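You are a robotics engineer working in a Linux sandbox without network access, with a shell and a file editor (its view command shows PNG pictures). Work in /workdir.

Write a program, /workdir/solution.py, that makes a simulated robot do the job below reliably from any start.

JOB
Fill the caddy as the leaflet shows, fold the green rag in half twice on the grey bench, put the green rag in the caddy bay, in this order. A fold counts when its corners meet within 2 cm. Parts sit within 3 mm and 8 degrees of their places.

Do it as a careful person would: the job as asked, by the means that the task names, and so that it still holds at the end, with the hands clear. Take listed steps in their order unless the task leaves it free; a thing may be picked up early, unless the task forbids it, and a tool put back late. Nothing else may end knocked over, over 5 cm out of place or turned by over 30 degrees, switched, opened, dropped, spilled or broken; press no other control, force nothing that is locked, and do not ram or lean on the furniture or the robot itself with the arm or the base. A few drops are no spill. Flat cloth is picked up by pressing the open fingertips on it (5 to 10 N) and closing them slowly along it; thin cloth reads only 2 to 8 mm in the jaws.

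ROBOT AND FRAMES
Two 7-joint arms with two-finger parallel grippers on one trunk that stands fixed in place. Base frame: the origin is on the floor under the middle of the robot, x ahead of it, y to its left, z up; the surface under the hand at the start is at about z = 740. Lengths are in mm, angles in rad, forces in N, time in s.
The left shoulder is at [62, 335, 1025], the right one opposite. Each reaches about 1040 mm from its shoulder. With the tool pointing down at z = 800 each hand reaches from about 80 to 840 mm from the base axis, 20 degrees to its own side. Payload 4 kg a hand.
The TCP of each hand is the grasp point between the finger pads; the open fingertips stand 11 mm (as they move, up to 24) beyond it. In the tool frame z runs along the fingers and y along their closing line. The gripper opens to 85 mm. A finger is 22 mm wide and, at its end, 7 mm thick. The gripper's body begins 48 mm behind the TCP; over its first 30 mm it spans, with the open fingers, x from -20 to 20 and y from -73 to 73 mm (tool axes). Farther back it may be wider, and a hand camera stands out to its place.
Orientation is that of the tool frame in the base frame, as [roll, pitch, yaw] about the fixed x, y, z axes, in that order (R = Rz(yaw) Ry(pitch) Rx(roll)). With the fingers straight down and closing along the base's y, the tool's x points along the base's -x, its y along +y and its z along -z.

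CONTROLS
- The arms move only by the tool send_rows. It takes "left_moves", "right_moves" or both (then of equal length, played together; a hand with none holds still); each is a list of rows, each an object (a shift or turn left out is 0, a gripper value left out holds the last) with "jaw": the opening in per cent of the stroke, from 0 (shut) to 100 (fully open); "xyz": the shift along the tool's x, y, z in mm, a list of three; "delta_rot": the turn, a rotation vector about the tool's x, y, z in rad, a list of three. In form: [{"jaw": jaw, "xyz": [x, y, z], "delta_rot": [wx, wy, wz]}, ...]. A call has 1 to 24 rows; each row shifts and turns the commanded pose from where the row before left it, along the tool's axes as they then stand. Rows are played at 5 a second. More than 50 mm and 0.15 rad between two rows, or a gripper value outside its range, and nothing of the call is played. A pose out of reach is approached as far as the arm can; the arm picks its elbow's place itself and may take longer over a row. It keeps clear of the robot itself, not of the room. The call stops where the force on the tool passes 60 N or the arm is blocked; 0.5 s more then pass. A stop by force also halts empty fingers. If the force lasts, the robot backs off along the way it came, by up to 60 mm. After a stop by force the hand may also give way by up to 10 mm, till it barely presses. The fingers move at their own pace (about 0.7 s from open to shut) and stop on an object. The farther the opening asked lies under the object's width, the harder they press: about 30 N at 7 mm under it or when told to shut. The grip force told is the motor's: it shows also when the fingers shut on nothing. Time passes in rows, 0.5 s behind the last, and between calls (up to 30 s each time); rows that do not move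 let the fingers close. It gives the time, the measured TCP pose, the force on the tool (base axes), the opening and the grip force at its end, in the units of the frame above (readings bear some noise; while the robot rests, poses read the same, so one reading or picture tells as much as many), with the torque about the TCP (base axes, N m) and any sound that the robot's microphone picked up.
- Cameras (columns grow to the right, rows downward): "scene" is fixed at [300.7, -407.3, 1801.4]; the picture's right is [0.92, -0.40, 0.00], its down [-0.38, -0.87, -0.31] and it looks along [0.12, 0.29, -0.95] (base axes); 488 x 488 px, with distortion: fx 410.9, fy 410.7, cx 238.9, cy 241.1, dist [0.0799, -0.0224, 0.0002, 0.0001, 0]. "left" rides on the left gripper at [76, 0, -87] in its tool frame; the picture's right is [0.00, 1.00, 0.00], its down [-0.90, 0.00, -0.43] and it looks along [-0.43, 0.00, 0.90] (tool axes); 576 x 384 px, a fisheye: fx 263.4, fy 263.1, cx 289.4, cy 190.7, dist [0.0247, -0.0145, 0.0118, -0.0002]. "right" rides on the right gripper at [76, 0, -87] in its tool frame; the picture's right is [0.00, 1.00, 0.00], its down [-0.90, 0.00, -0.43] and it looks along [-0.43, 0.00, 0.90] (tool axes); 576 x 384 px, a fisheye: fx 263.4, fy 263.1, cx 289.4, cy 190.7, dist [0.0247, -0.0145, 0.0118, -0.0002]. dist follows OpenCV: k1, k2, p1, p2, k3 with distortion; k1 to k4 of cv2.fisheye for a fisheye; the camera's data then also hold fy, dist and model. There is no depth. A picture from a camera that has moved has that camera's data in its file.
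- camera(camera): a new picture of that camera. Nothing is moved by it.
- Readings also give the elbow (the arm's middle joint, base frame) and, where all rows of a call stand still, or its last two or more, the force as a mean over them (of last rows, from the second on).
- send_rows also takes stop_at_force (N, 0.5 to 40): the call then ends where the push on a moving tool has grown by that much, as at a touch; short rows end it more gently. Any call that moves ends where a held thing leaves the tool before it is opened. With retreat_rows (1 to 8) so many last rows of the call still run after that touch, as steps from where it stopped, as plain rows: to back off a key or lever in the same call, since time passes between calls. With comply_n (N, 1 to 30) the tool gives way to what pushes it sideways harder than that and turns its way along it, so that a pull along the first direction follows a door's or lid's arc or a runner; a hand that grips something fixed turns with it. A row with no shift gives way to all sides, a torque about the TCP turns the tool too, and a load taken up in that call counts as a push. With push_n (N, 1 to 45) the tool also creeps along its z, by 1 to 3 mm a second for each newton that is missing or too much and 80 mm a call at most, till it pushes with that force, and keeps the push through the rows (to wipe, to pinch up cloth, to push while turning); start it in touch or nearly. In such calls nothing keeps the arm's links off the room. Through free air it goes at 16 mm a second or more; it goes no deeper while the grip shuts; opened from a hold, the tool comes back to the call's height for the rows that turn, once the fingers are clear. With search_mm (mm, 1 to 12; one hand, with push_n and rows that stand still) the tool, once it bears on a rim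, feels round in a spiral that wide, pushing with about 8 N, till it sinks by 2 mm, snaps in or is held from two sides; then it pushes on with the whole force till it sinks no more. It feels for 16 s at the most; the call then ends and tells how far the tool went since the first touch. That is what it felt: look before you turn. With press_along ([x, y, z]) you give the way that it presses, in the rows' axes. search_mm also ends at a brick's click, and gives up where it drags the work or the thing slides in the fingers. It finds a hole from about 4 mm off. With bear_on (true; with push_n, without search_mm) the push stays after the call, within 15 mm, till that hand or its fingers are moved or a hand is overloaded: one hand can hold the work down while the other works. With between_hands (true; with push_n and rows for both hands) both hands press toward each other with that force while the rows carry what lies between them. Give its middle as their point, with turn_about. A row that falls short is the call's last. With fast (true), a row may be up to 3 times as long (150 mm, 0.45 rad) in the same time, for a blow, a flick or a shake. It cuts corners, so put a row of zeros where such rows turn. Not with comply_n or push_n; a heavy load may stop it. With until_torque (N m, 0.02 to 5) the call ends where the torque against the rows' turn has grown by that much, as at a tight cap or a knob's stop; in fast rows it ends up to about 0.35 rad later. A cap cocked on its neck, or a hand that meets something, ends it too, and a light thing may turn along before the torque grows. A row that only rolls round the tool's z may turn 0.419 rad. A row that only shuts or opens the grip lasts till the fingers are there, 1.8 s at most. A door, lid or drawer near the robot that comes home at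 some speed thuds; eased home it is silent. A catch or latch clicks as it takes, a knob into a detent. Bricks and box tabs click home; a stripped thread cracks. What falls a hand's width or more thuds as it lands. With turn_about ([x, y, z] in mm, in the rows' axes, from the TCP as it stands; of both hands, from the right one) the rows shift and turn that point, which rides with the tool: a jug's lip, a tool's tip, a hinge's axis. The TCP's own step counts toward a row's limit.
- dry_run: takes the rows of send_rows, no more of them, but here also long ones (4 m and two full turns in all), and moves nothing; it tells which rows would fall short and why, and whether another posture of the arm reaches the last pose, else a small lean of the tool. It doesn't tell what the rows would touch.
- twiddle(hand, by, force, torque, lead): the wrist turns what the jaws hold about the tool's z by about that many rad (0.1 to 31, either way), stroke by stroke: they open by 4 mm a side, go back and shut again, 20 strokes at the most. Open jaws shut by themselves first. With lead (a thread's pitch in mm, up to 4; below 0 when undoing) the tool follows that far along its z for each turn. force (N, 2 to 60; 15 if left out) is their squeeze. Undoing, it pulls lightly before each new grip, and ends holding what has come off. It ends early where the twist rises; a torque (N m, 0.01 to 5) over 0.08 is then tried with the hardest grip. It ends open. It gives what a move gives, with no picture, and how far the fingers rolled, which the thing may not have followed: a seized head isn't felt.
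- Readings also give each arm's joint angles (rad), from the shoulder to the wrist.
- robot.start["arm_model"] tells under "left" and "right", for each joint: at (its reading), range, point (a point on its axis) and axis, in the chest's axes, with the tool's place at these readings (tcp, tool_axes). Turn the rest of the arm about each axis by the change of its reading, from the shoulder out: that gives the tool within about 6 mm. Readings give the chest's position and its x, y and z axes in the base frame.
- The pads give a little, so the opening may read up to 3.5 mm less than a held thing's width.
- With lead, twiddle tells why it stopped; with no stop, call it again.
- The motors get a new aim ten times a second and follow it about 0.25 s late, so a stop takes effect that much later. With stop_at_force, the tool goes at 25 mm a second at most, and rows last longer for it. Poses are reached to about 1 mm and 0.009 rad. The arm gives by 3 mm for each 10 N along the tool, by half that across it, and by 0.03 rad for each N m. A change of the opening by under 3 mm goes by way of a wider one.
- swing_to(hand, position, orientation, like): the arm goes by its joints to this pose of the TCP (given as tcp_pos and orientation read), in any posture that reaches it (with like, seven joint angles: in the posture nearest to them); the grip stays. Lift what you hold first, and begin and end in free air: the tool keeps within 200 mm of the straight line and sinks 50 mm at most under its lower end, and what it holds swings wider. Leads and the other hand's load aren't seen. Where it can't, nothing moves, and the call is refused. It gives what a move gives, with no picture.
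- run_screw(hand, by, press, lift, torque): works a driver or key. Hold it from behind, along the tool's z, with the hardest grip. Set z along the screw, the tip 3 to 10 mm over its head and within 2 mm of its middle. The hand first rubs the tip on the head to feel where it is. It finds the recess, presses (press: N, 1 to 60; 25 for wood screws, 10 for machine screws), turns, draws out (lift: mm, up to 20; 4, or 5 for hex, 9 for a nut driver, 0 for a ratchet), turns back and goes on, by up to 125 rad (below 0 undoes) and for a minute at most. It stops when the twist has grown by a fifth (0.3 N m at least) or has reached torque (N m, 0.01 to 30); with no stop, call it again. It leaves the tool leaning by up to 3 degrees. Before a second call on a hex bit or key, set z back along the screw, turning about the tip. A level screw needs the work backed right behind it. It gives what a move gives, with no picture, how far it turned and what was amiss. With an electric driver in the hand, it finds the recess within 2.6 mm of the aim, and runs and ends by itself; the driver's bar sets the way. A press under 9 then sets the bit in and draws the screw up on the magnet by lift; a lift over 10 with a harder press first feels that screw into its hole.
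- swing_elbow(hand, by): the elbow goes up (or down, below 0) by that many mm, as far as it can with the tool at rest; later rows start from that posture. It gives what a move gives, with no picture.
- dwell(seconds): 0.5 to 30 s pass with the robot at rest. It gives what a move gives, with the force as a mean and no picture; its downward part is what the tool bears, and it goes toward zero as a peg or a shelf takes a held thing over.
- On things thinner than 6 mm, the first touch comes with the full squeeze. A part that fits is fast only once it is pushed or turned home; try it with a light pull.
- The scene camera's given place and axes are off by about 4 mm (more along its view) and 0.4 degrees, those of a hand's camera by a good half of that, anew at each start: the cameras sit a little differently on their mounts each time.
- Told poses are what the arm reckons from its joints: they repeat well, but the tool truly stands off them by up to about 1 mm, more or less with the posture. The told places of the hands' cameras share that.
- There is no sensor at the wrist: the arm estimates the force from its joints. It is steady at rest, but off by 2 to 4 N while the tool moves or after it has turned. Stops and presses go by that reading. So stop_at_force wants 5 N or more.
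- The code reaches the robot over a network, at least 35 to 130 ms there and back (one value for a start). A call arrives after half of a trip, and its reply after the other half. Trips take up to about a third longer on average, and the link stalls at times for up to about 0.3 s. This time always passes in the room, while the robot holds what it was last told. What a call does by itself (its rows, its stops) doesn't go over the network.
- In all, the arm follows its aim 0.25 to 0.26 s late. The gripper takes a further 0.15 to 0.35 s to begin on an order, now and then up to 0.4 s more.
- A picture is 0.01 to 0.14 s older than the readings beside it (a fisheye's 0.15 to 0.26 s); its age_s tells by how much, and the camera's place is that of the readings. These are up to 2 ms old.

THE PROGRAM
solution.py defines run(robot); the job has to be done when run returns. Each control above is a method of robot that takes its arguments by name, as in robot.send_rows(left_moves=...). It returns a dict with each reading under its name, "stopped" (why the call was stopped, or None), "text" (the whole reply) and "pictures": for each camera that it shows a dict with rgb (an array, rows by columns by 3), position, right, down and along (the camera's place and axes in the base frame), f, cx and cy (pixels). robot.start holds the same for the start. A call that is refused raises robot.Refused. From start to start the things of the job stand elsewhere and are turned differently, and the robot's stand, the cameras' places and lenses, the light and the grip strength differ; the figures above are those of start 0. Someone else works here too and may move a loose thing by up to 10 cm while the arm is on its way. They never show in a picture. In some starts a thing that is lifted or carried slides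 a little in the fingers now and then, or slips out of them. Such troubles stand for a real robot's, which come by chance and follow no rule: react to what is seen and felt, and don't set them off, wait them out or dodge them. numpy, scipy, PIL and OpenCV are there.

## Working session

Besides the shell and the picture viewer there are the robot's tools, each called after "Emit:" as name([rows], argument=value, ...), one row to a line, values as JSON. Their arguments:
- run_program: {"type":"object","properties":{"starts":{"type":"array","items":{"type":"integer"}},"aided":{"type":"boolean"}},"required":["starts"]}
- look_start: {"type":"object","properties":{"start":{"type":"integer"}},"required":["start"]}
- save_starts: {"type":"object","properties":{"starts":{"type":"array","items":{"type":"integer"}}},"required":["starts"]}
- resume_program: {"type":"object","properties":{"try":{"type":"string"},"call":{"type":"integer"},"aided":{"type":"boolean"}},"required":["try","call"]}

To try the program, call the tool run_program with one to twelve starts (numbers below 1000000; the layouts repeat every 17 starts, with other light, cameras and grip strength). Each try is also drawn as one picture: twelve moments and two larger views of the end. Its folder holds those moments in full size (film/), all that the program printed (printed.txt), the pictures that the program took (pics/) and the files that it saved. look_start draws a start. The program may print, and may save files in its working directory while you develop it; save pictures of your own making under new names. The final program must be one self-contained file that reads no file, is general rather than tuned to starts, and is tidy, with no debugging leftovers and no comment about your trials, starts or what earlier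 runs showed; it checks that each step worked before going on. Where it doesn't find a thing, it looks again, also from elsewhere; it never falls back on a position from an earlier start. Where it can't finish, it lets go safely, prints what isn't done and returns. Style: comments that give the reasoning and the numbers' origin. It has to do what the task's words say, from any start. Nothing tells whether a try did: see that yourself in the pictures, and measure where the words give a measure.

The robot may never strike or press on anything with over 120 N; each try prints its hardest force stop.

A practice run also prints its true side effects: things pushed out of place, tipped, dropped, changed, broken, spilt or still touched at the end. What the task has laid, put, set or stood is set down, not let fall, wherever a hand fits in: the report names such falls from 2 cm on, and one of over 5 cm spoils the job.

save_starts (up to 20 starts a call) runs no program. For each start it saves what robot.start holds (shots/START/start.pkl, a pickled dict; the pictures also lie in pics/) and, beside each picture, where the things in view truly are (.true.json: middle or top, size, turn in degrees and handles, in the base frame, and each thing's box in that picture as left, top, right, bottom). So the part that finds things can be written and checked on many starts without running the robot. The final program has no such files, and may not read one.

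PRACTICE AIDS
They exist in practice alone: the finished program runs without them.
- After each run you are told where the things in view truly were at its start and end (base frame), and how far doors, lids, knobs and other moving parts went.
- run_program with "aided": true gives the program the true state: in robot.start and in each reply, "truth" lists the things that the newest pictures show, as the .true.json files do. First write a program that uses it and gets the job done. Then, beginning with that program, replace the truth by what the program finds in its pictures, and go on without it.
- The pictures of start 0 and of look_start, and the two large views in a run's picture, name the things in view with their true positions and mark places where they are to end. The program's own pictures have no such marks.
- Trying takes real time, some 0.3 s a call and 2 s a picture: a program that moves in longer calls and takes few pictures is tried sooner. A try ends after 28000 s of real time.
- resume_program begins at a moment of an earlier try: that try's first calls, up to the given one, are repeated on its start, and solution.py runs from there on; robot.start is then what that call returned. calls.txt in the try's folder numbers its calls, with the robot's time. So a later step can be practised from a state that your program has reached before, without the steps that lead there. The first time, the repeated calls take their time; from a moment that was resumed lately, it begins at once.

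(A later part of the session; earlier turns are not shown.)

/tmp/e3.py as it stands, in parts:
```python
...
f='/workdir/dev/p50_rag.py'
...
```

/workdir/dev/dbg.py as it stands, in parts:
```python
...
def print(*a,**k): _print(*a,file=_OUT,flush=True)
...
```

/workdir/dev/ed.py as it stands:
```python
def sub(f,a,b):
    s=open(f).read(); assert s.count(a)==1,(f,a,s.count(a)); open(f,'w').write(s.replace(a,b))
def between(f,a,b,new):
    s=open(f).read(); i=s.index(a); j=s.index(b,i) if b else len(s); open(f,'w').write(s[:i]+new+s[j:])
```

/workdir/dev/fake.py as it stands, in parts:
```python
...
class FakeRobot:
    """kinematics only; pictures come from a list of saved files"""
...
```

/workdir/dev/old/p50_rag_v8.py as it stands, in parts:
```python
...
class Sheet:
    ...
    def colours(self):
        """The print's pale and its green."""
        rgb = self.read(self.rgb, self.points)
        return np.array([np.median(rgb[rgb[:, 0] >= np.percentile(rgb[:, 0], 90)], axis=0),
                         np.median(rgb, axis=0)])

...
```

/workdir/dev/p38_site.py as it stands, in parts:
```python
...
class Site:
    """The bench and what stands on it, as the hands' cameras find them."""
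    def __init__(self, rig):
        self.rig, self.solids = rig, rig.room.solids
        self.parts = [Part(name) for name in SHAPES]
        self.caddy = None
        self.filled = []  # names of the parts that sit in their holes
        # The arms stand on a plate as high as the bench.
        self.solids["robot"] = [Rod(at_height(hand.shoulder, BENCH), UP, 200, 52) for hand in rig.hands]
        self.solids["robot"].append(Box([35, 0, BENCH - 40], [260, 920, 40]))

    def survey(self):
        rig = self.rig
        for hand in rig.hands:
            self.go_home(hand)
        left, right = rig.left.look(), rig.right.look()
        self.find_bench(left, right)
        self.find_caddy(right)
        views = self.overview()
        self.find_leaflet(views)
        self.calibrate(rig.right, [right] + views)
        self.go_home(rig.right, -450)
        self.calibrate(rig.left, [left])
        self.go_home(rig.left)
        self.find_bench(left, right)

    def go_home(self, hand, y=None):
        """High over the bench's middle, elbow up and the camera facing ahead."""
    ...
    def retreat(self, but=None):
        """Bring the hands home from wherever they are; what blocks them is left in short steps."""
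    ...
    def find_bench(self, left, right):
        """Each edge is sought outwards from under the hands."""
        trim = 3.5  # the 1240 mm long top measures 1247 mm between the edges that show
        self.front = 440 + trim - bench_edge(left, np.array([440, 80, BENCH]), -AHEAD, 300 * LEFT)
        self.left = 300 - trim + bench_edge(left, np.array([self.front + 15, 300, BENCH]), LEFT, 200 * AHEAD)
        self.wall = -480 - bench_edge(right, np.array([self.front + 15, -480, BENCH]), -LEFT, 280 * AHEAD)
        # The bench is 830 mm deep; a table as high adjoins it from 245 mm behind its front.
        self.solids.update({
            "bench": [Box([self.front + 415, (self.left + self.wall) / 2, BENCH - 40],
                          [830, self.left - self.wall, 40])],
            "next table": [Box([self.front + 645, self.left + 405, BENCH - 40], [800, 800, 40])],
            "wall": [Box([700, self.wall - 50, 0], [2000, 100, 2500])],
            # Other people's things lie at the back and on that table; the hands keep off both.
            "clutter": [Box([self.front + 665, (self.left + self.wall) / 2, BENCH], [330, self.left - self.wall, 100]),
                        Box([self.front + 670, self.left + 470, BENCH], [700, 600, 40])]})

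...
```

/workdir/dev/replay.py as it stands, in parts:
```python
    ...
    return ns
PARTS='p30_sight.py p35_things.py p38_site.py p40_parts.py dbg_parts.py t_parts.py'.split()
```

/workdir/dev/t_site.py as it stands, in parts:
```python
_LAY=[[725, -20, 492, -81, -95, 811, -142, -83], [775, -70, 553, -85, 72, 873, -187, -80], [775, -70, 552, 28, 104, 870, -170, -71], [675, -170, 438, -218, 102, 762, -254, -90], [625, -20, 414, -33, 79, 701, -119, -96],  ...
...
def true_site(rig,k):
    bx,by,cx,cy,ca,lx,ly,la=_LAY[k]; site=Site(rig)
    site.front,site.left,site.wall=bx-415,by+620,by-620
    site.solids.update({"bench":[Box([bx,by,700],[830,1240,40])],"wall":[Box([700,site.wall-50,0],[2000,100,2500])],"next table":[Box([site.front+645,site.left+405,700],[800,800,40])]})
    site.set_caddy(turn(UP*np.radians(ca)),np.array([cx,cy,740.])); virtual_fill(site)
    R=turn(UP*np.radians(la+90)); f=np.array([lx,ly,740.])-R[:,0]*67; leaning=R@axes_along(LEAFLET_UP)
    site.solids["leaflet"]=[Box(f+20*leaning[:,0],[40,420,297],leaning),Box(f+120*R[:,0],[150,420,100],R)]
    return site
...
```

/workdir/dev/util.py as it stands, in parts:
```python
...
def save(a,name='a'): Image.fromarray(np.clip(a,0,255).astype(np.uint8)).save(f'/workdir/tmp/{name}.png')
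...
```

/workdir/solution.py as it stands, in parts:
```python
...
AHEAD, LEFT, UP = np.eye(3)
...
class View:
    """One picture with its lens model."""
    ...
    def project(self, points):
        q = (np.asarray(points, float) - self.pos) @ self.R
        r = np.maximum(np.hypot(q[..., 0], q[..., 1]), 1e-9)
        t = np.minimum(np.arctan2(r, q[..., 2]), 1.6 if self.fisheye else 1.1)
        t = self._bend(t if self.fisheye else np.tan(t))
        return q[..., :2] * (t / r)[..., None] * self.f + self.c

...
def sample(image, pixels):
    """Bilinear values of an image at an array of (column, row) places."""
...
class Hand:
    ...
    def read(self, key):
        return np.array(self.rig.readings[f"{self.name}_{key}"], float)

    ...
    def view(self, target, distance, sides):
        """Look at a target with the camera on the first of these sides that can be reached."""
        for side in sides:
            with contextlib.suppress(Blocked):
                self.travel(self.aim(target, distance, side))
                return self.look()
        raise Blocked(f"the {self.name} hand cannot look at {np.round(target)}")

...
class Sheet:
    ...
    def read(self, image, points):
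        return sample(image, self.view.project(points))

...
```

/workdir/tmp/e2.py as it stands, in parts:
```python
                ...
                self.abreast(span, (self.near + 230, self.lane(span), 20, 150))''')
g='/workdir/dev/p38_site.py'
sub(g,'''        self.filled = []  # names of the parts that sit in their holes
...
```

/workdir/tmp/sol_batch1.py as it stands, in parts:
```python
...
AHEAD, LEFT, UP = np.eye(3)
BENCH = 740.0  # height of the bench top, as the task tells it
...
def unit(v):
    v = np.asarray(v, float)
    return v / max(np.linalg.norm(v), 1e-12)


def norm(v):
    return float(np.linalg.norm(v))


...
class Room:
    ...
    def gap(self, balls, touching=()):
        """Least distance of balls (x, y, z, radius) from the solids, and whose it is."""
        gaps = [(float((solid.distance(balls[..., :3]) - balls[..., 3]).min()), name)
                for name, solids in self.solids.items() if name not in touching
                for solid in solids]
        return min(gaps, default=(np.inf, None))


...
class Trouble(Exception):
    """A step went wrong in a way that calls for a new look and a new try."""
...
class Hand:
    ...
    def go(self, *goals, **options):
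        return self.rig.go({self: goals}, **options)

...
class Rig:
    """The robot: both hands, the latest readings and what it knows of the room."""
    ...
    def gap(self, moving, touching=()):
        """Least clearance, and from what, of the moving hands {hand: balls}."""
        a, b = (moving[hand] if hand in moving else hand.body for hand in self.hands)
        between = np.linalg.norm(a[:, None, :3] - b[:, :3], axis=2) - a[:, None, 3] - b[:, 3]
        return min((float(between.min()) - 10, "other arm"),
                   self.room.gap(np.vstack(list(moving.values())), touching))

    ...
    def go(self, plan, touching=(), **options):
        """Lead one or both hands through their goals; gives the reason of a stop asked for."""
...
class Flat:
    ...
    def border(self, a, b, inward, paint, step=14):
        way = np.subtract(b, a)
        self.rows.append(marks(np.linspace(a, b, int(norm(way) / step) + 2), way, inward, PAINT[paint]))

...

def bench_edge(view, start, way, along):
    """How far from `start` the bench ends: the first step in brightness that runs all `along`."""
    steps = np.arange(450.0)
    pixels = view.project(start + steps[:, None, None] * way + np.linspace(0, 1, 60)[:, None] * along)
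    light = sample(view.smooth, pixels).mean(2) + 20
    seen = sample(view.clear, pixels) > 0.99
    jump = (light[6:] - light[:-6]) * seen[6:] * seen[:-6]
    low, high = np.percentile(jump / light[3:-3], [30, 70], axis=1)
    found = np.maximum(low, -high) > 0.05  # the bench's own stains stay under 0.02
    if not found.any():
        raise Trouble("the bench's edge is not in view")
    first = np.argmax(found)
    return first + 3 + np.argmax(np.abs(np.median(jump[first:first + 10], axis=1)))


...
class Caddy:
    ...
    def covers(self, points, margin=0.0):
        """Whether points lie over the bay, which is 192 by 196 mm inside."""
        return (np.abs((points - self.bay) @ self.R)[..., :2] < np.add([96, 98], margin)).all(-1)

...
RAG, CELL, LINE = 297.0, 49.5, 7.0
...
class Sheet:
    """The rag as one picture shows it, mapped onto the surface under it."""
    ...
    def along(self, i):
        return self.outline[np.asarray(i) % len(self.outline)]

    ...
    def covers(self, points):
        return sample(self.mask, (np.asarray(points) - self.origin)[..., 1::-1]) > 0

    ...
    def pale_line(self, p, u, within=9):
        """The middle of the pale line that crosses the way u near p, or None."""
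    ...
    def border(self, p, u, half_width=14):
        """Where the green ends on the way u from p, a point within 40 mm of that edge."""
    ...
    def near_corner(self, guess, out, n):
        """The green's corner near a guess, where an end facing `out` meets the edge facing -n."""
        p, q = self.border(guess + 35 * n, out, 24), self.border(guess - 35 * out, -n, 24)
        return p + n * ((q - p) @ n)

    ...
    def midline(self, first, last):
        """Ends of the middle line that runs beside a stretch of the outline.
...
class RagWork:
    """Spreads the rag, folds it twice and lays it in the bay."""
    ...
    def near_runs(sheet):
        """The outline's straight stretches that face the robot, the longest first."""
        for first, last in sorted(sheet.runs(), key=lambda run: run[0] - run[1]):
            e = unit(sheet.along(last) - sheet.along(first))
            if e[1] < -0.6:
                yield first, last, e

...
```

```bash
cd /workdir; ls runs/062_start112 runs/062_start112/pics; cat runs/062_start112/calls.txt | cut -c1-140 | head -24; ls runs/062_start104 | head; for k in 102 103 104 105 106 107 109 111 112 115 117; do echo $k $(stat -c %y runs/062_start$k/printed.txt | cut -c12-19) $(ls runs/062_start$k/pics/*.png | wc -l); done
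python3 - <<'E'
import numpy as np,itertools
D={102:((492,-81,-95),[(571,47),(505,54),(439,60),(493,-26),(547,-8),(451,1)],[[411,-54,751],[414,-57,752],[420,-57,747],[411,-59,748]]),
103:((553,-85,72),[(449,-194),(512,-214),(575,-235),(539,-140),(484,-144),(575,-174)],[[532,51,747],[534,63,752],[520,62,752],[526,58,750]]),
104:((554,28,103),[(522,-119),(586,-104),(650,-89),(572,-26),(526,-60),(619,-36)],[[445,144,757],[440,139,752],[440,135,749],[447,137,747]]),
105:((439,-217,102),[(403,-363),(467,-351),(532,-337),(454,-271),(408,-303),(501,-283)],[[326,-102,749],[327,-104,748],[331,-101,747],[331,-101,751]]),
106:((419,-30,78),[(327,-149),(391,-164),(455,-176),(411,-86),(356,-96),(449,-116)],[[365,118,747],[363,122,752],[373,129,752],[372,120,747]]),
107:((495,-194,78),[(403,-313),(466,-327),(532,-341),(487,-250),(432,-260),(526,-280)],[[443,-44,750],[449,-49,749],[453,-50,747],[446,-44,751]]),
109:((504,-160,74),[(403,-273),(466,-291),(530,-310),(492,-216),(436,-221),(529,-248)],[[462,-5,759],[462,-15,747],[460,-10,749],[461,-7,750]]),
111:((488,-157,96),[(438,-300),(503,-292),(568,-285),(498,-212),(450,-240),(545,-229)],[[394,-28,757],[401,-33,747],[399,-32,749],[391,-27,750]]),
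115:((386,-132,111),[(372,-283),(433,-260),(495,-236),(409,-183),(369,-221),(458,-188)],[[256,-40,753],[261,-36,760],[271,-33,747],[268,-39,750]]),
117:((530,-130,178),[(663,-200),(666,-135),(669,-68),(586,-129),(606,-180),(609,-85)],[[391,-200,753],[389,-203,749],[399,-199,749],[399,-192,747]])}
H=np.array([(-136,66),(-136,0),(-136,-66),(-56,-4),(-78,48),(-78,-48)])
for k,((x,y,a),P,C) in D.items():
    a=np.radians(a); R=np.array([[np.cos(a),-np.sin(a)],[np.sin(a),np.cos(a)]]); C=np.array(C,float)
    print(k,np.linalg.norm((np.array(P)-[x,y])@R-H,axis=1).round(1),'spread',round(max(np.linalg.norm(p-q) for p,q in itertools.combinations(C,2)),1),'corners in caddy',((C[:,:2]-[x,y])@R).round().max(0),((C[:,:2]-[x,y])@R).round().min(0))
E
```

```text
runs/062_start112:
calls.txt
film
film.png
pics
printed.txt
solution.py

runs/062_start112/pics:
000_left.json
000_left.png
000_right.json
000_right.png
000_scene.json
000_scene.png
011_left.json
011_left.png
013_right.json
013_right.png
023_left.json
023_left.png
025_right.json
025_right.png
035_left.json
035_left.png
037_right.json
037_right.png
046_left.json
046_left.png
049_right.json
049_right.png
1 5.5 s send_rows
2 7.1 s send_rows
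3 10.3 s swing_to
4 11.6 s swing_elbow
5 17.0 s send_rows
6 18.9 s send_rows
7 20.0 s dwell
8 20.1 s camera
9 21.3 s dwell
10 21.4 s camera
11 22.7 s send_rows
12 23.9 s send_rows
13 25.1 s send_rows
14 26.4 s send_rows
15 27.6 s send_rows
16 28.9 s send_rows
17 30.1 s dwell
18 30.2 s camera
19 31.3 s dwell
20 31.5 s camera
21 32.7 s send_rows
22 34.0 s send_rows
23 35.2 s send_rows
24 36.5 s send_rows
calls.txt
film
film.png
pics
printed.txt
solution.py
102 02:16:36 55
103 02:11:19 48
104 03:32:01 106
105 02:22:37 54
106 02:14:48 58
107 02:15:49 51
109 02:38:49 71
111 02:35:16 62
112 01:55:09 11
115 02:28:40 74
117 02:20:44 55
102 [2.2 1.2 0.9 1.1 0.6 0.1] spread 10.3 corners in caddy [-15. -74.] [-20. -83.]
103 [0.8 1.1 1.3 0.7 0.8 0.5] spread 17.0 corners in caddy [135.  77.] [123.  62.]
104 [1.8 1.5 1.3 1.5 1.7 1.4] spread 13.0 corners in caddy [138.  87.] [130.  80.]
105 [0.8 1.  0.7 0.6 0.4 1.2] spread 5.8 corners in caddy [136.  87.] [134.  82.]
106 [0.9 1.  0.8 0.5 0.4 0.8] spread 14.5 corners in caddy [146.  86.] [134.  77.]
107 [0.9 0.7 0.8 0.5 0.4 0.4] spread 12.0 corners in caddy [137.  82.] [132.  71.]
109 [0.5 0.6 1.1 1.1 0.8 0.4] spread 15.6 corners in caddy [137.  84.] [128.  80.]
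111 [1.7 0.8 0.4 0.3 1.6 1.2] spread 13.2 corners in caddy [139.  83.] [132.  74.]
115 [1.2 2.  1.5 0.8 1.  0.9] spread 17.6 corners in caddy [134.  88.] [129.  72.]
117 [0.9 0.3 1.1 1.  0.7 0.7] spread 15.0 corners in caddy [138.  78.] [129.  67.]
```

View /workdir/runs/062_start112/film.png

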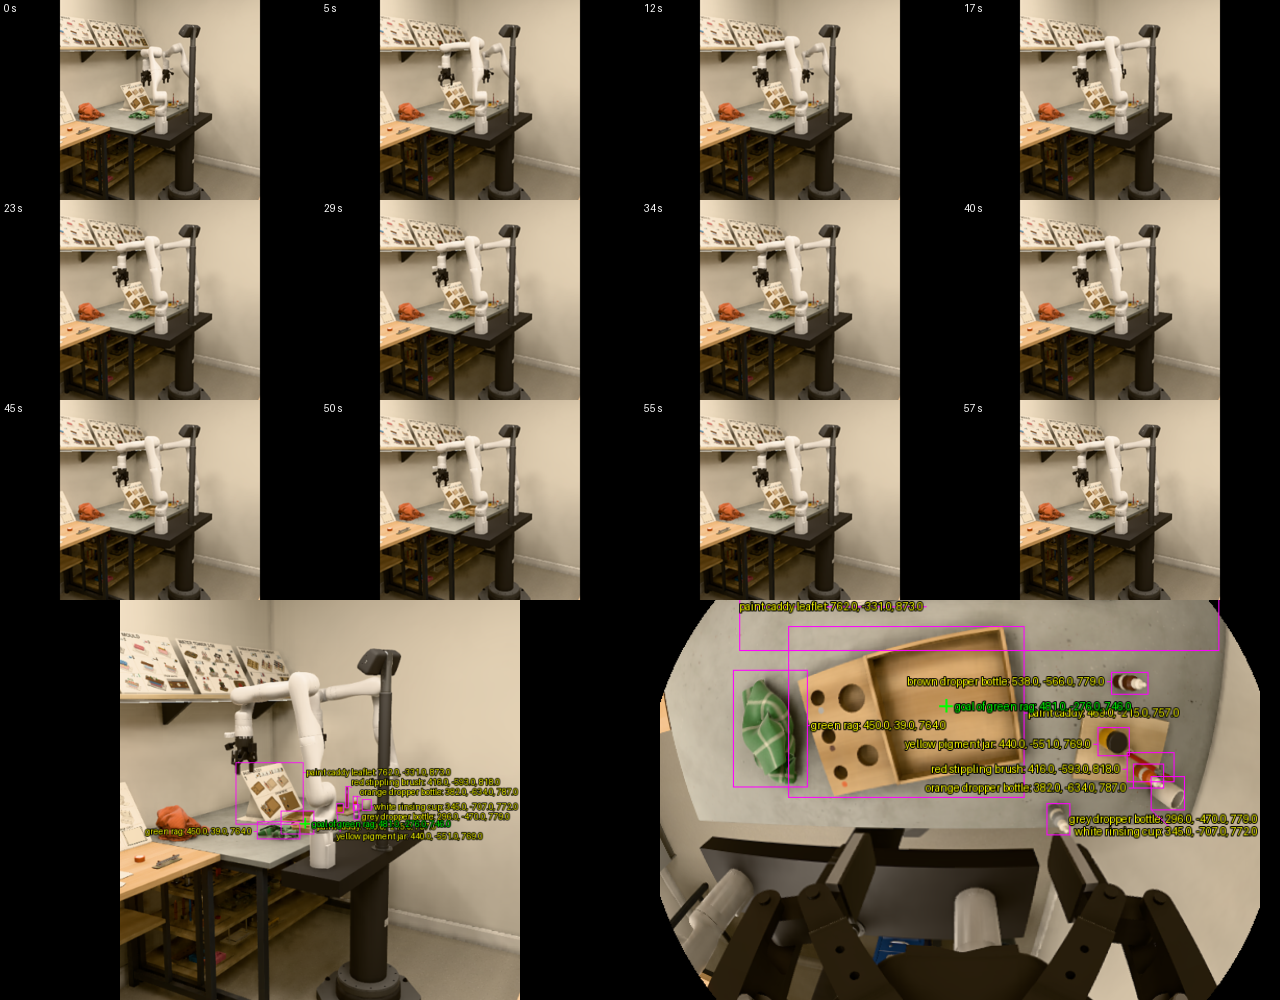

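```bash
cd /workdir; cat > /tmp/fb2.py <<'E'
import glob,json,numpy as np,sys
from PIL import Image
exec(open('/workdir/solution.py').read()); exec(open('/workdir/dev/t_site.py').readline())
def load(f):
    j=json.load(open(f[:-4]+'.json')); j['rgb']=np.array(Image.open(f).convert('RGB')); return View(j)
def prof(view,start,way,along):
    steps = np.arange(450.0)
    pixels = view.project(start + steps[:, None, None] * way + np.linspace(0, 1, 60)[:, None] * along)
    light = sample(view.smooth, pixels).mean(2) + 20
    seen = sample(view.clear, pixels) > 0.99
    jump = (light[6:] - light[:-6]) * seen[6:] * seen[:-6]
    low, high = np.percentile(jump / light[3:-3], [30, 70], axis=1)
    return np.maximum(low,-high)
if __name__=='__main__':
  for d in sorted(glob.glob('runs/062_*')):
    k=int(d.split('start')[1])%17; F,L,W=_LAY[k][0]-415,_LAY[k][1]+620,_LAY[k][1]-620
    l=load(sorted(glob.glob(d+'/pics/*left.png'))[1]); r=load(sorted(glob.glob(d+'/pics/*right.png'))[1])
    out=[]
    for v,s,w,a,t in ((l,[440,80,740],-AHEAD,300*LEFT,440-F),(l,[F+15,300,740],LEFT,200*AHEAD,L-300),(r,[F+15,-480,740],-LEFT,280*AHEAD,-480-W)):
        p=prof(v,np.array(s,float),w,a); out.append(f'{p[max(t-12,0):t+14].max():.3f}/{p[:max(t-16,1)].max():.3f}')
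    print(d,k,out)
E
OMP_NUM_THREADS=1 python3 /tmp/fb2.py; python3 -c "
from PIL import Image
a=[Image.open(f'/workdir/runs/062_start112/pics/{n}.png') for n in('011_left','013_right')]
m=Image.new('RGB',(1152,384)); m.paste(a[0],(0,0)); m.paste(a[1],(576,0)); m.save('/tmp/m.png')"
```

```text
runs/062_start102 0 ['0.123/0.005', '0.156/0.012', '0.202/0.028']
runs/062_start103 1 ['0.179/0.001', '0.239/0.006', '0.237/0.043']
runs/062_start104 2 ['0.140/0.004', '0.179/0.011', '0.186/0.026']
runs/062_start105 3 ['0.138/0.002', '0.103/0.009', '0.212/0.026']
runs/062_start106 4 ['1.486/0.005', '0.176/0.008', '0.256/0.047']
runs/062_start107 5 ['0.221/0.000', '0.165/0.005', '0.183/0.021']
runs/062_start109 7 ['0.210/0.002', '0.193/0.007', '0.221/0.044']
runs/062_start111 9 ['0.218/0.002', '0.210/0.007', '0.214/0.039']
runs/062_start112 10 ['0.100/0.002', '0.041/0.003', '0.164/0.042']
runs/062_start115 13 ['1.502/0.002', '0.171/0.006', '0.264/0.046']
runs/062_start117 15 ['0.196/0.002', '0.218/0.004', '0.216/0.028']
```

View /tmp/m.png

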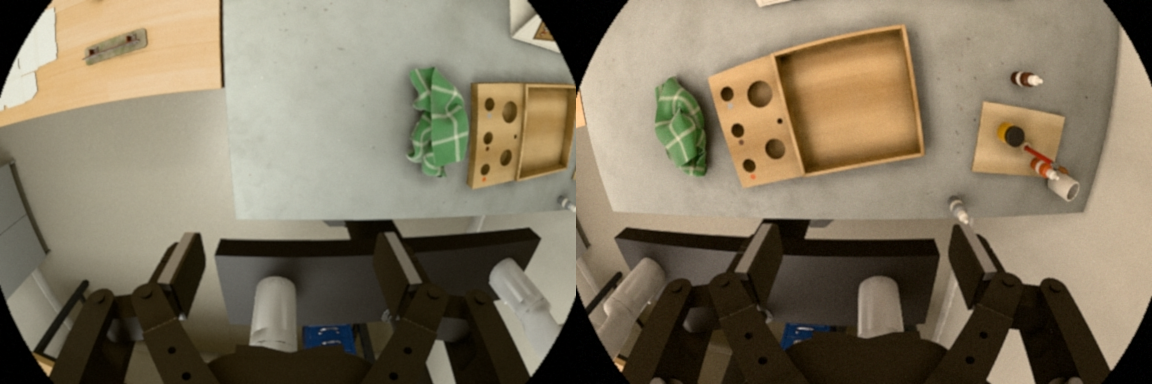

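```bash
cd /workdir; cat > /tmp/fb3.py <<'E'
exec(open('/tmp/fb2.py').read().split("if __name__")[0])
import pickle
def prof(view,start,way,along):
    steps = np.arange(450.0)
    pixels = view.project(start + steps[:, None, None] * way + np.linspace(0, 1, 60)[:, None] * along)
    light = sample(view.smooth, pixels) + 20
    seen = sample(view.clear, pixels)[...,None] > 0.99
    jump = (light[6:] - light[:-6]) * seen[6:] * seen[:-6]/ light[3:-3]
    low, high = np.percentile(jump , [30, 70], axis=1)
    return np.maximum(low,-high).max(1)
g=lambda p:View((lambda x:x[0] if isinstance(x,tuple) else x)(pickle.load(open(glob.glob(p)[0],'rb'))))
for d in sorted(glob.glob('runs/062_*')+glob.glob('runs/059_*')):
    k=int(d.split('start')[1])%17; F,L,W=_LAY[k][0]-415,_LAY[k][1]+620,_LAY[k][1]-620
    if '062' in d: l=load(sorted(glob.glob(d+'/pics/*left.png'))[1]); r=load(sorted(glob.glob(d+'/pics/*right.png'))[1])
    else: l,r=g(d+'/v001*'),g(d+'/v002*')
    out=[]
    for v,s,w,a,t in ((l,[440,80,740],-AHEAD,300*LEFT,440-F),(l,[F+15,300,740],LEFT,200*AHEAD,L-300),(r,[F+15,-480,740],-LEFT,280*AHEAD,-480-W)):
        p=prof(v,np.array(s,float),w,a); out.append(f'{p[max(t-12,0):t+14].max():.3f}/{p[:max(t-16,1)].max():.3f}@{p[:max(t-16,1)].argmax()-t}')
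    print(d[5:],k,*out)
E
OMP_NUM_THREADS=1 python3 /tmp/fb3.py
```

```text
059_start34 0 0.174/0.007@-102 0.229/0.016@-300 0.231/0.045@-144
059_start36 2 0.153/0.007@-46 0.235/0.009@-249 0.230/0.045@-17
059_start37 3 0.174/0.003@-128 0.135/0.008@-145 0.256/0.055@-17
059_start38 4 1.273/0.010@-115 0.172/0.009@-292 0.251/0.044@-17
059_start40 6 0.208/0.003@-72 0.264/0.007@-225 0.236/0.050@-17
059_start43 9 0.183/0.003@-87 0.223/0.008@-152 0.218/0.040@-31
059_start44 10 0.217/0.004@-132 0.092/0.005@-88 0.156/0.031@-23
059_start45 11 0.212/0.007@-78 0.230/0.010@-147 0.181/0.038@-28
059_start47 13 1.506/0.006@-183 0.169/0.007@-225 0.256/0.025@-17
059_start48 14 0.235/0.001@-35 0.213/0.007@-148 0.172/0.033@-33
059_start49 15 0.232/0.001@-37 0.249/0.005@-150 0.212/0.035@-17
059_start50 16 0.137/0.001@-44 0.222/0.006@-144 0.197/0.039@-20
062_start102 0 0.154/0.007@-97 0.185/0.014@-294 0.208/0.029@-31
062_start103 1 0.198/0.001@-54 0.273/0.005@-150 0.243/0.041@-18
062_start104 2 0.165/0.007@-55 0.214/0.011@-250 0.192/0.027@-32
062_start105 3 0.171/0.003@-132 0.134/0.010@-148 0.239/0.030@-22
062_start106 4 1.581/0.009@-125 0.205/0.008@-276 0.262/0.052@-17
062_start107 5 0.252/0.001@-29 0.197/0.006@-149 0.188/0.023@-282
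062_start109 7 0.248/0.004@-88 0.239/0.007@-147 0.246/0.054@-17
062_start111 9 0.255/0.002@-117 0.252/0.007@-143 0.231/0.048@-17
062_start112 10 0.127/0.002@-119 0.059/0.004@-53 0.172/0.047@-17
062_start115 13 1.557/0.003@-110 0.200/0.006@-246 0.271/0.050@-21
062_start117 15 0.220/0.002@-21 0.251/0.004@-150 0.220/0.031@-35
```

View /workdir/runs/062_start104/film.png

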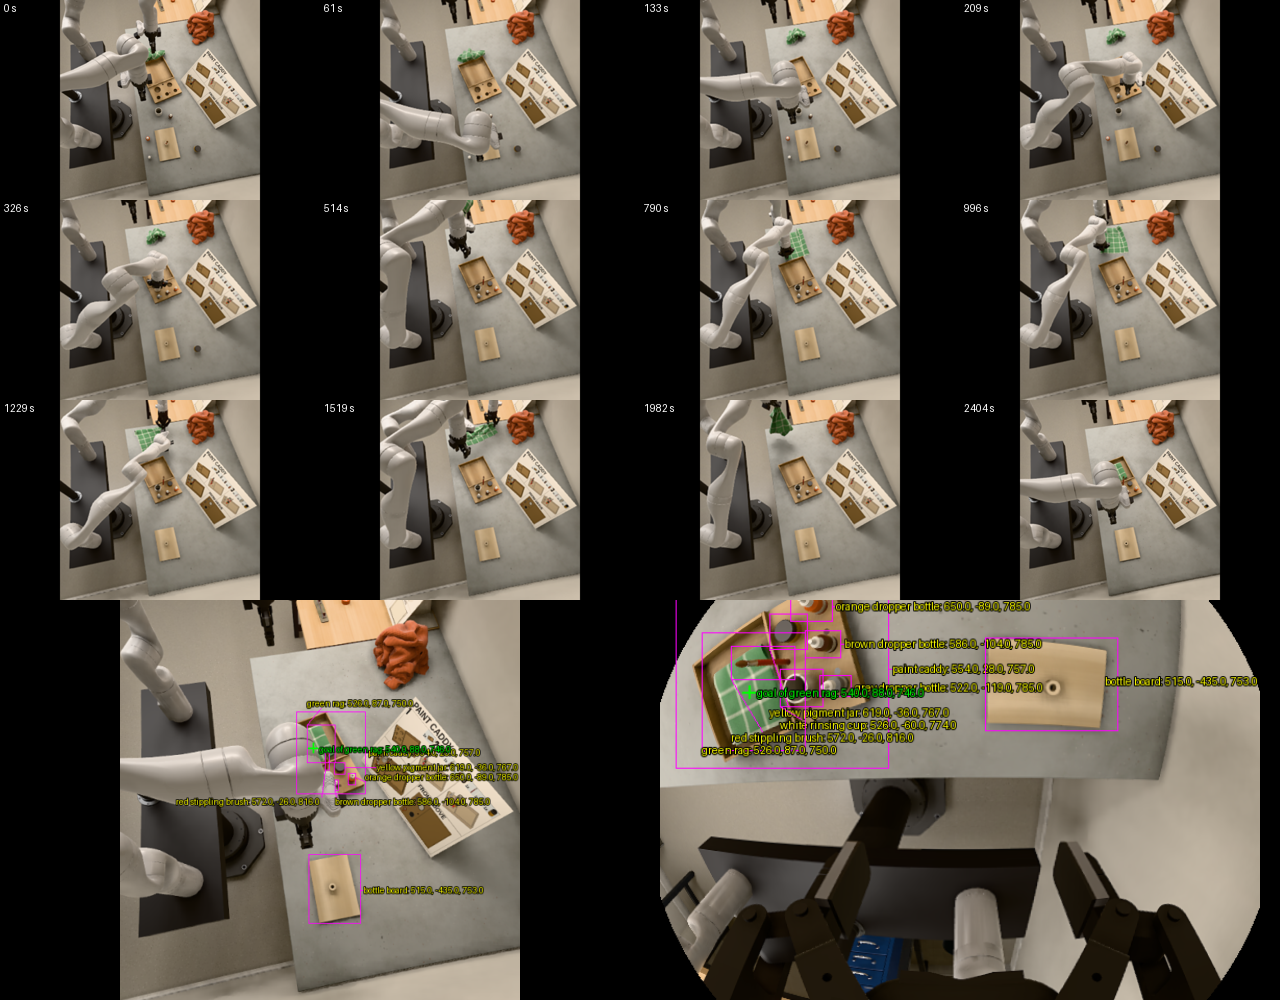

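```bash
cd /workdir/dev; python3 - <<'E'
from ed import *
between('p30_sight.py','def bench_edge',None,'''def bench_edge(view, start, way, along, least=0.03):
    """How far from `start` the bench ends: the first step in any colour that runs all `along`.

    The floor can be as bright as the bench, but not in all three colours. The bench's
    own stains make steps of under 0.02, so the `least` step of an edge lies above that.
    """
    steps = np.arange(450.0)
    pixels = view.project(start + steps[:, None, None] * way + np.linspace(0, 1, 60)[:, None] * along)
    light = sample(view.smooth, pixels) + 20
    seen = sample(view.clear, pixels)[..., None] > 0.99
    jump = (light[6:] - light[:-6]) * seen[6:] * seen[:-6]
    low, high = np.percentile(jump / light[3:-3], [30, 70], axis=1)
    found = np.maximum(low, -high).max(1) > least
    if not found.any():
        raise Trouble("the bench's edge is not in view")
    first = np.argmax(found)
    return first + 3 + np.argmax(np.linalg.norm(np.median(jump[first:first + 14], axis=1), axis=1))
''')
f='p38_site.py'
sub(f,'''        self.wall = -480 - bench_edge(right, np.array([self.front + 15, -480, BENCH]), -LEFT, 280 * AHEAD)
''','''        # The wall's shade makes steps of up to 0.06 on the bench, the wall itself one of 0.15 or more.
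        self.wall = -480 - bench_edge(right, np.array([self.front + 15, -480, BENCH]), -LEFT, 280 * AHEAD, 0.08)
''')
sub(f,'''        # The arms stand on a plate''','''        self.stances = itertools.cycle((300, 400, 220, 350))  # each survey looks from another y
        # The arms stand on a plate''')
sub(f,'''        rig = self.rig
        for hand in rig.hands:
            self.go_home(hand)
        left, right''','''        rig, y = self.rig, next(self.stances)
        self.go_home(rig.left, y)
        self.go_home(rig.right, -y)
        left, right''')
E
tail -25 p30_sight.py | head -8; grep -c "" p30_sight.py
./mk.sh p10_geom.py p20_motion.py p30_sight.py p35_things.py p38_site.py p40_parts.py p50_rag.py p60_run.py; python3 /tmp/undef.py | head -1; diff ../tmp/sol_batch1.py ../solution.py | grep -c '^[<>]'
cd ..; cat > /tmp/fb4.py <<'E'
exec(open('/tmp/fb2.py').read().split("if __name__")[0])
import pickle,types
g=lambda p:View((lambda x:x[0] if isinstance(x,tuple) else x)(pickle.load(open(glob.glob(p)[0],'rb'))))
for d in sorted(glob.glob('runs/062_*')+glob.glob('runs/059_*')):
    k=int(d.split('start')[1])%17; F,L,W=_LAY[k][0]-415,_LAY[k][1]+620,_LAY[k][1]-620
    if '062' in d: l=load(sorted(glob.glob(d+'/pics/*left.png'))[1]); r=load(sorted(glob.glob(d+'/pics/*right.png'))[1])
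    else: l,r=g(d+'/v001*'),g(d+'/v002*')
    s=types.SimpleNamespace(solids={}); Site.find_bench(s,l,r); print(d[-3:],s.front-F,s.left-L,s.wall-W,end=' | ')
print()
for d in ('runs/062_start117','runs/062_start104'):
    out=[]
    for f in sorted(glob.glob(d+'/pics/*.png'),key=lambda f:int(f.split('/')[-1].split('_')[0])):
        n=f.split('/')[-1][:-4]
        if 'scene' in n or int(n.split('_')[0])<(200 if '117' in d else 230): continue
        try: s=Sheet(load(f)); out.append(f'{n[:-3]}:{s.level:.2f}')
        except Trouble: out.append(n+':NONE')
    print(d,*out)
E
OMP_NUM_THREADS=1 python3 /tmp/fb4.py
```

```text
    places = lattice(at_height(middle, BENCH), reach, 12)
    rough = [search(views, shape, [turn(UP * yaw)], places, 4.5) for yaw in yaws]
    fine = [search(views, shape, [turn(UP * a) @ R for a in np.linspace(-0.06, 0.06, 7)],
                   lattice(t, 12, 3), 2)
            for _, R, t in sorted(rough, key=lambda find: -find[0])[:4]]
    return settle(views, shape, *max(fine, key=lambda find: find[0])[1:])


243
dups []
26
t34 -2.5 -6.5 -7 | t36 -0.5 0.5 0 | t37 3.5 -0.5 1 | t38 3.5 -2.5 -3 | t40 -2.5 -1.5 -1 | t43 4.5 -2.5 -2 | t44 -0.5 0.5 4 | t45 -0.5 3.5 -7 | t47 7.5 -2.5 -6 | t48 -2.5 -0.5 -4 | t49 1.5 -3.5 -1 | t50 -0.5 5.5 6 | 102 -2.5 2.5 -4 | 103 -0.5 -0.5 -2 | 104 1.5 2.5 -5 | 105 1.5 -1.5 -12 | 106 4.5 2.5 0 | 107 -4.5 1.5 -2 | 109 5.5 1.5 3 | 111 -3.5 4.5 -1 | 112 1.5 -0.5 8 | 115 1.5 1.5 5 | 117 -0.5 -2.5 -2 | 
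runs/062_start117 200_right:NONE 205_ri:0.47 216_ri:0.46 226_ri:0.45 230_l:0.32 243_right:NONE 254_ri:0.30 258_l:0.32 270_ri:0.33 287_ri:0.36 304_l:0.32 321_l:0.32 339_l:0.32 354_ri:0.34 370_ri:0.36 387_l:0.31 404_l:0.31 420_l:0.30 427_l:0.32 433_l:0.30 442_l:0.37 449_l:0.35 455_ri:0.35
runs/062_start104 236_right:NONE 244_right:NONE 248_l:0.28 260_ri:0.32 276_ri:0.32 291_ri:0.35 306_right:NONE 317_ri:0.20 321_l:0.31 324_l:0.31 336_ri:0.32 352_ri:0.37 369_l:0.31 382_ri:0.32 398_ri:0.35 415_l:0.30 432_l:0.30 449_l:0.30 466_l:0.30 483_l:0.30 500_l:0.30 512_ri:0.32 518_l:0.31 521_l:0.31 538_l:0.30 560_l:0.30 577_l:0.31 594_l:0.31 610_l:0.31 623_ri:0.30 629_l:0.29 632_l:0.30 643_ri:0.32 658_ri:0.33 672_ri:0.33 689_ri:0.33 716_ri:0.26 720_l:0.31 723_l:0.31 735_ri:0.32 751_l:0.31 763_ri:0.32 769_l:0.30 772_l:0.30 784_ri:0.32 814_ri:0.25 818_l:0.30 821_l:0.30 837_l:0.31 854_l:0.31 870_l:0.30 882_ri:0.31 896_ri:0.32 926_ri:0.36 930_l:0.29 941_ri:0.34 955_ri:0.31 972_ri:0.34 997_ri:0.30 1001_l:0.31 1004_l:0.31 1015_ri:0.34 1031_ri:0.36 1037_l:0.31 1040_l:0.31 1056_l:0.30 1072_l:0.30 1078_l:0.33 1084_l:0.29 1092_l:0.27 1098_l:0.35 1103_ri:0.35
```

```bash
cd /workdir; python3 -c "
from PIL import Image
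fs=['117/pics/230_left','117/pics/243_right','104/pics/306_right','104/pics/317_right','104/pics/415_left','104/pics/432_left','104/pics/449_left','104/pics/466_left','104/pics/483_left','104/pics/500_left','104/pics/538_left','104/pics/560_left','104/pics/577_left','104/pics/594_left','104/pics/610_left','104/pics/854_left']
m=Image.new('RGB',(1536,1024))
for i,f in enumerate(fs): m.paste(Image.open(f'runs/062_start{f}.png').resize((384,256)),(i%4*384,i//4*256))
m.save('/tmp/m.png')"
```

```text
(no output)
```

View /tmp/m.png

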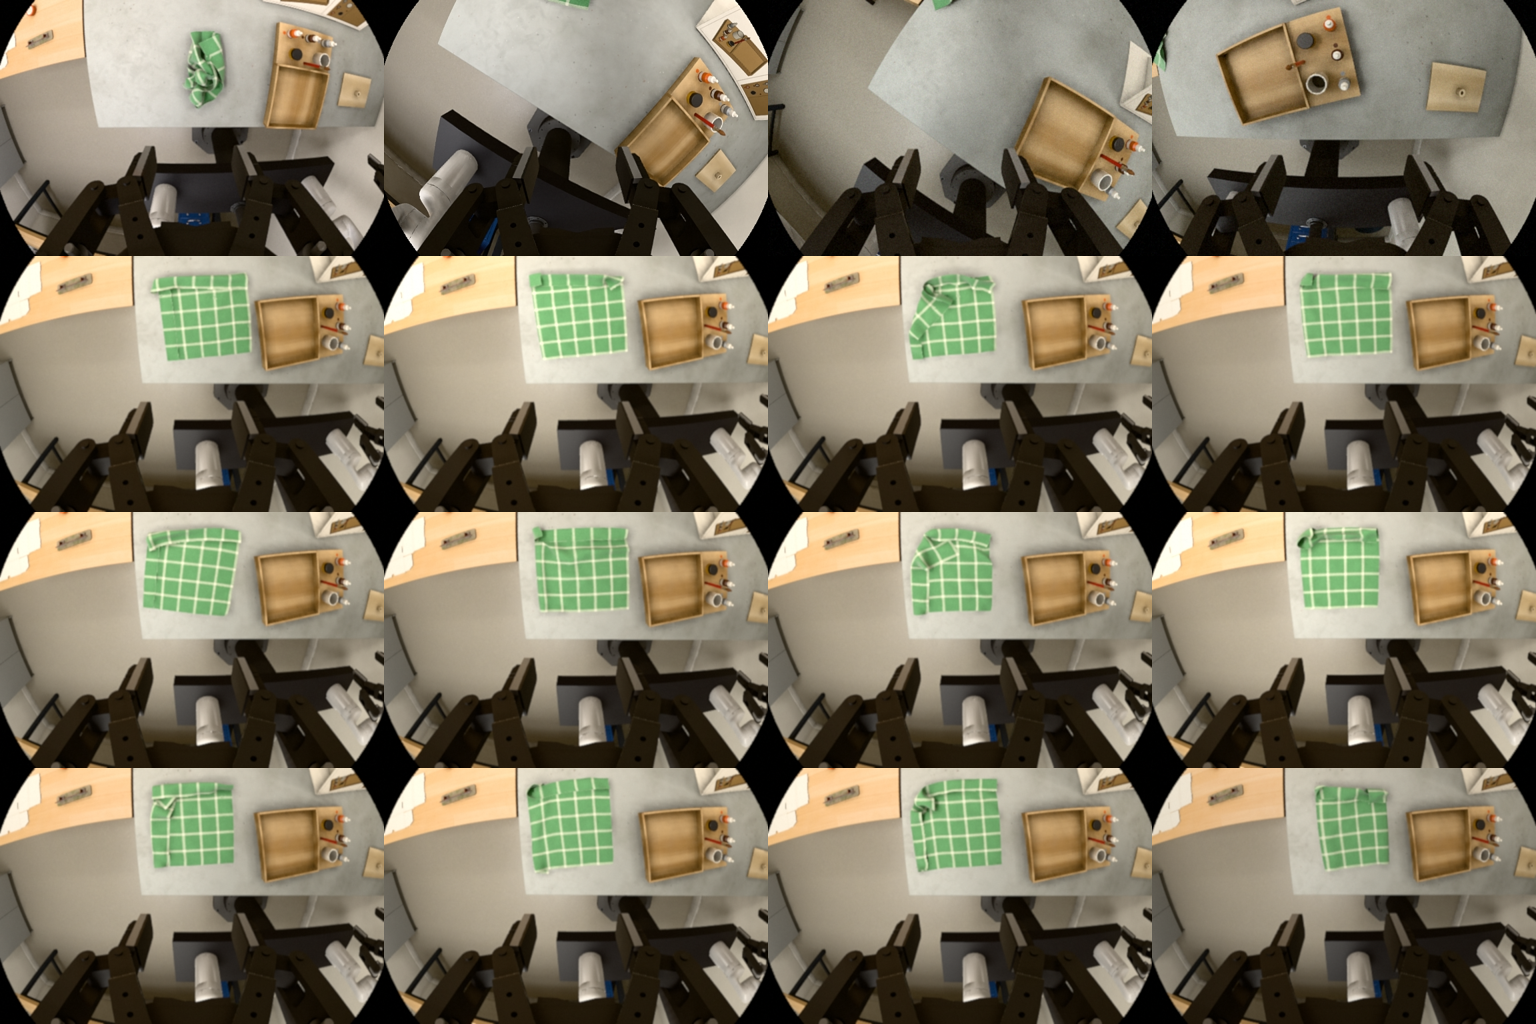

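```bash
cd /workdir; cat > /tmp/why.py <<'E'
exec(open('/tmp/fb2.py').read().split("if __name__")[0])
def why(self,first,last):
        if last - first < 125: return f'short {last-first}'
        edge = self.along(np.arange(first + 8, last - 7))
        e = unit(edge[-20:].mean(0) - edge[:20].mean(0)); n = np.cross(UP, e)
        local = (self.points - edge.mean(0)) @ np.column_stack([e, n])
        low, high = np.percentile(local[(local[:, 1] > 20) & (local[:, 1] < 200), 0], [0.5, 99.5])
        covered = ((local > [low, 0]) & (local < [high, 220])).all(1).sum() * 4 / ((high - low) * 220)
        o=[f'w{high-low:.0f} cov{covered:.2f}']
        a, b = (edge.mean(0) + x * e for x in (low, high))
        for corner, out in ((a, -e), (b, e)):
            cut = ((self.near_corner(corner, out, n) - self.outline) @ unit(out - n)).min()
            p = self.border(corner - 27 * out, -n) - LINE / 2 * n
            depth=max(d for d in range(20,320,2) if self.covers([p+d*n]).all())
            o.append(f'cut{cut:.1f} depth{depth}')
            for i in range(3):
                p = self.pale_line(p + CELL * n, n, 6)
                if p is None: o.append(f'line{i}'); break
        return ' '.join(o)
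for n in (369,415,432,449,466,483,500,518,538,560,577,594,610,751,837,854,870,1056):
    s=Sheet(load(f'runs/062_start104/pics/{n}_left.png'))
    print(n,[(why(s,a,b),s.midline(a,b) is not None) for a,b,e in RagWork.near_runs(s)])
E
OMP_NUM_THREADS=1 python3 /tmp/why.py
```

```text
369 []
415 [('w245 cov1.00 cut0.6 depth244 cut1.2 depth234', False)]
432 [('w240 cov0.99 cut1.1 depth244 cut1.3 depth216', False)]
449 [('short 124', False)]
466 [('w240 cov1.00 cut0.8 depth240 cut1.0 depth226', False)]
483 [('w247 cov0.99 cut1.2 depth222 cut3.6 depth258', False)]
500 [('w255 cov0.99 cut2.0 depth236 cut1.5 depth236', False)]
518 [('short 74', False)]
538 [('short 123', False)]
560 [('short 115', False)]
577 [('w230 cov0.98 cut-1.3 depth240 cut1.5 depth232', False)]
594 [('short 107', False)]
610 [('short 122', False)]
751 [('w264 cov0.85 cut3.2 depth174 cut2.2 depth152 line1', False)]
837 [('short 87', False)]
854 [('short 95', False)]
870 [('short 84', False)]
1056 [('w284 cov0.99 cut2.3 depth254 cut-0.6 depth242', True)]
```

```bash
cd /workdir; cat > /tmp/st.py <<'E'
exec(open('/tmp/flip.py').read().split("if __name__=='__main__':\n  for d,L,a,b")[0])
exec(open('/workdir/dev/fake.py').read().split("def go(k")[0])
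for k in (0,4,10,13):
    rb=FakeRobot(ns,k,[]); rig=Rig(rb); site=true_site(rig,k); out=[]
    for _ in range(4):
        y=next(site.stances); site.go_home(rig.left,y); site.go_home(rig.right,-y)
        out.append((y,round(rig.gap({h:h.body for h in rig.hands},['bench'])[0]))); site.retreat()
    print(k,out)
E
OMP_NUM_THREADS=1 timeout 60 python3 /tmp/st.py; cd dev; sed -i 's/^PATIENCE = 2400.0.*/PATIENCE = 2000.0  # after so many seconds nothing is begun anew/' p10_geom.py; ./mk.sh p10_geom.py p20_motion.py p30_sight.py p35_things.py p38_site.py p40_parts.py p50_rag.py p60_run.py; python3 /tmp/undef.py | head -1; diff ../tmp/sol_batch1.py ../solution.py; cp ../solution.py ../tmp/sol_batch2.py
```

```text
0 [(300, 33), (400, 33), (220, 33), (350, 33)]
4 [(300, 33), (400, 33), (220, 33), (350, 33)]
10 [(300, 33), (400, 33), (220, 33), (350, 33)]
13 [(300, 33), (400, 33), (220, 33), (350, 33)]
dups []
24c24
< PATIENCE = 2400.0  # after these 40 minutes nothing is begun anew
---
> PATIENCE = 2000.0  # after so many seconds nothing is begun anew
798,799c798,803
< def bench_edge(view, start, way, along):
<     """How far from `start` the bench ends: the first step in brightness that runs all `along`."""
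---
> def bench_edge(view, start, way, along, least=0.03):
>     """How far from `start` the bench ends: the first step in any colour that runs all `along`.
> 
>     The floor can be as bright as the bench, but not in all three colours. The bench's
>     own stains make steps of under 0.02, so the `least` step of an edge lies above that.
>     """
802,803c806,807
<     light = sample(view.smooth, pixels).mean(2) + 20
<     seen = sample(view.clear, pixels) > 0.99
---
>     light = sample(view.smooth, pixels) + 20
>     seen = sample(view.clear, pixels)[..., None] > 0.99
806c810
<     found = np.maximum(low, -high) > 0.05  # the bench's own stains stay under 0.02
---
>     found = np.maximum(low, -high).max(1) > least
810c814
<     return first + 3 + np.argmax(np.abs(np.median(jump[first:first + 10], axis=1)))
---
>     return first + 3 + np.argmax(np.linalg.norm(np.median(jump[first:first + 14], axis=1), axis=1))
1013a1018
>         self.stances = itertools.cycle((300, 400, 220, 350))  # each survey looks from another y
1019,1021c1024,1026
<         rig = self.rig
<         for hand in rig.hands:
<             self.go_home(hand)
---
>         rig, y = self.rig, next(self.stances)
>         self.go_home(rig.left, y)
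>         self.go_home(rig.right, -y)
1071c1076,1077
<         self.wall = -480 - bench_edge(right, np.array([self.front + 15, -480, BENCH]), -LEFT, 280 * AHEAD)
---
>         # The wall's shade makes steps of up to 0.06 on the bench, the wall itself one of 0.15 or more.
>         self.wall = -480 - bench_edge(right, np.array([self.front + 15, -480, BENCH]), -LEFT, 280 * AHEAD, 0.08)
```

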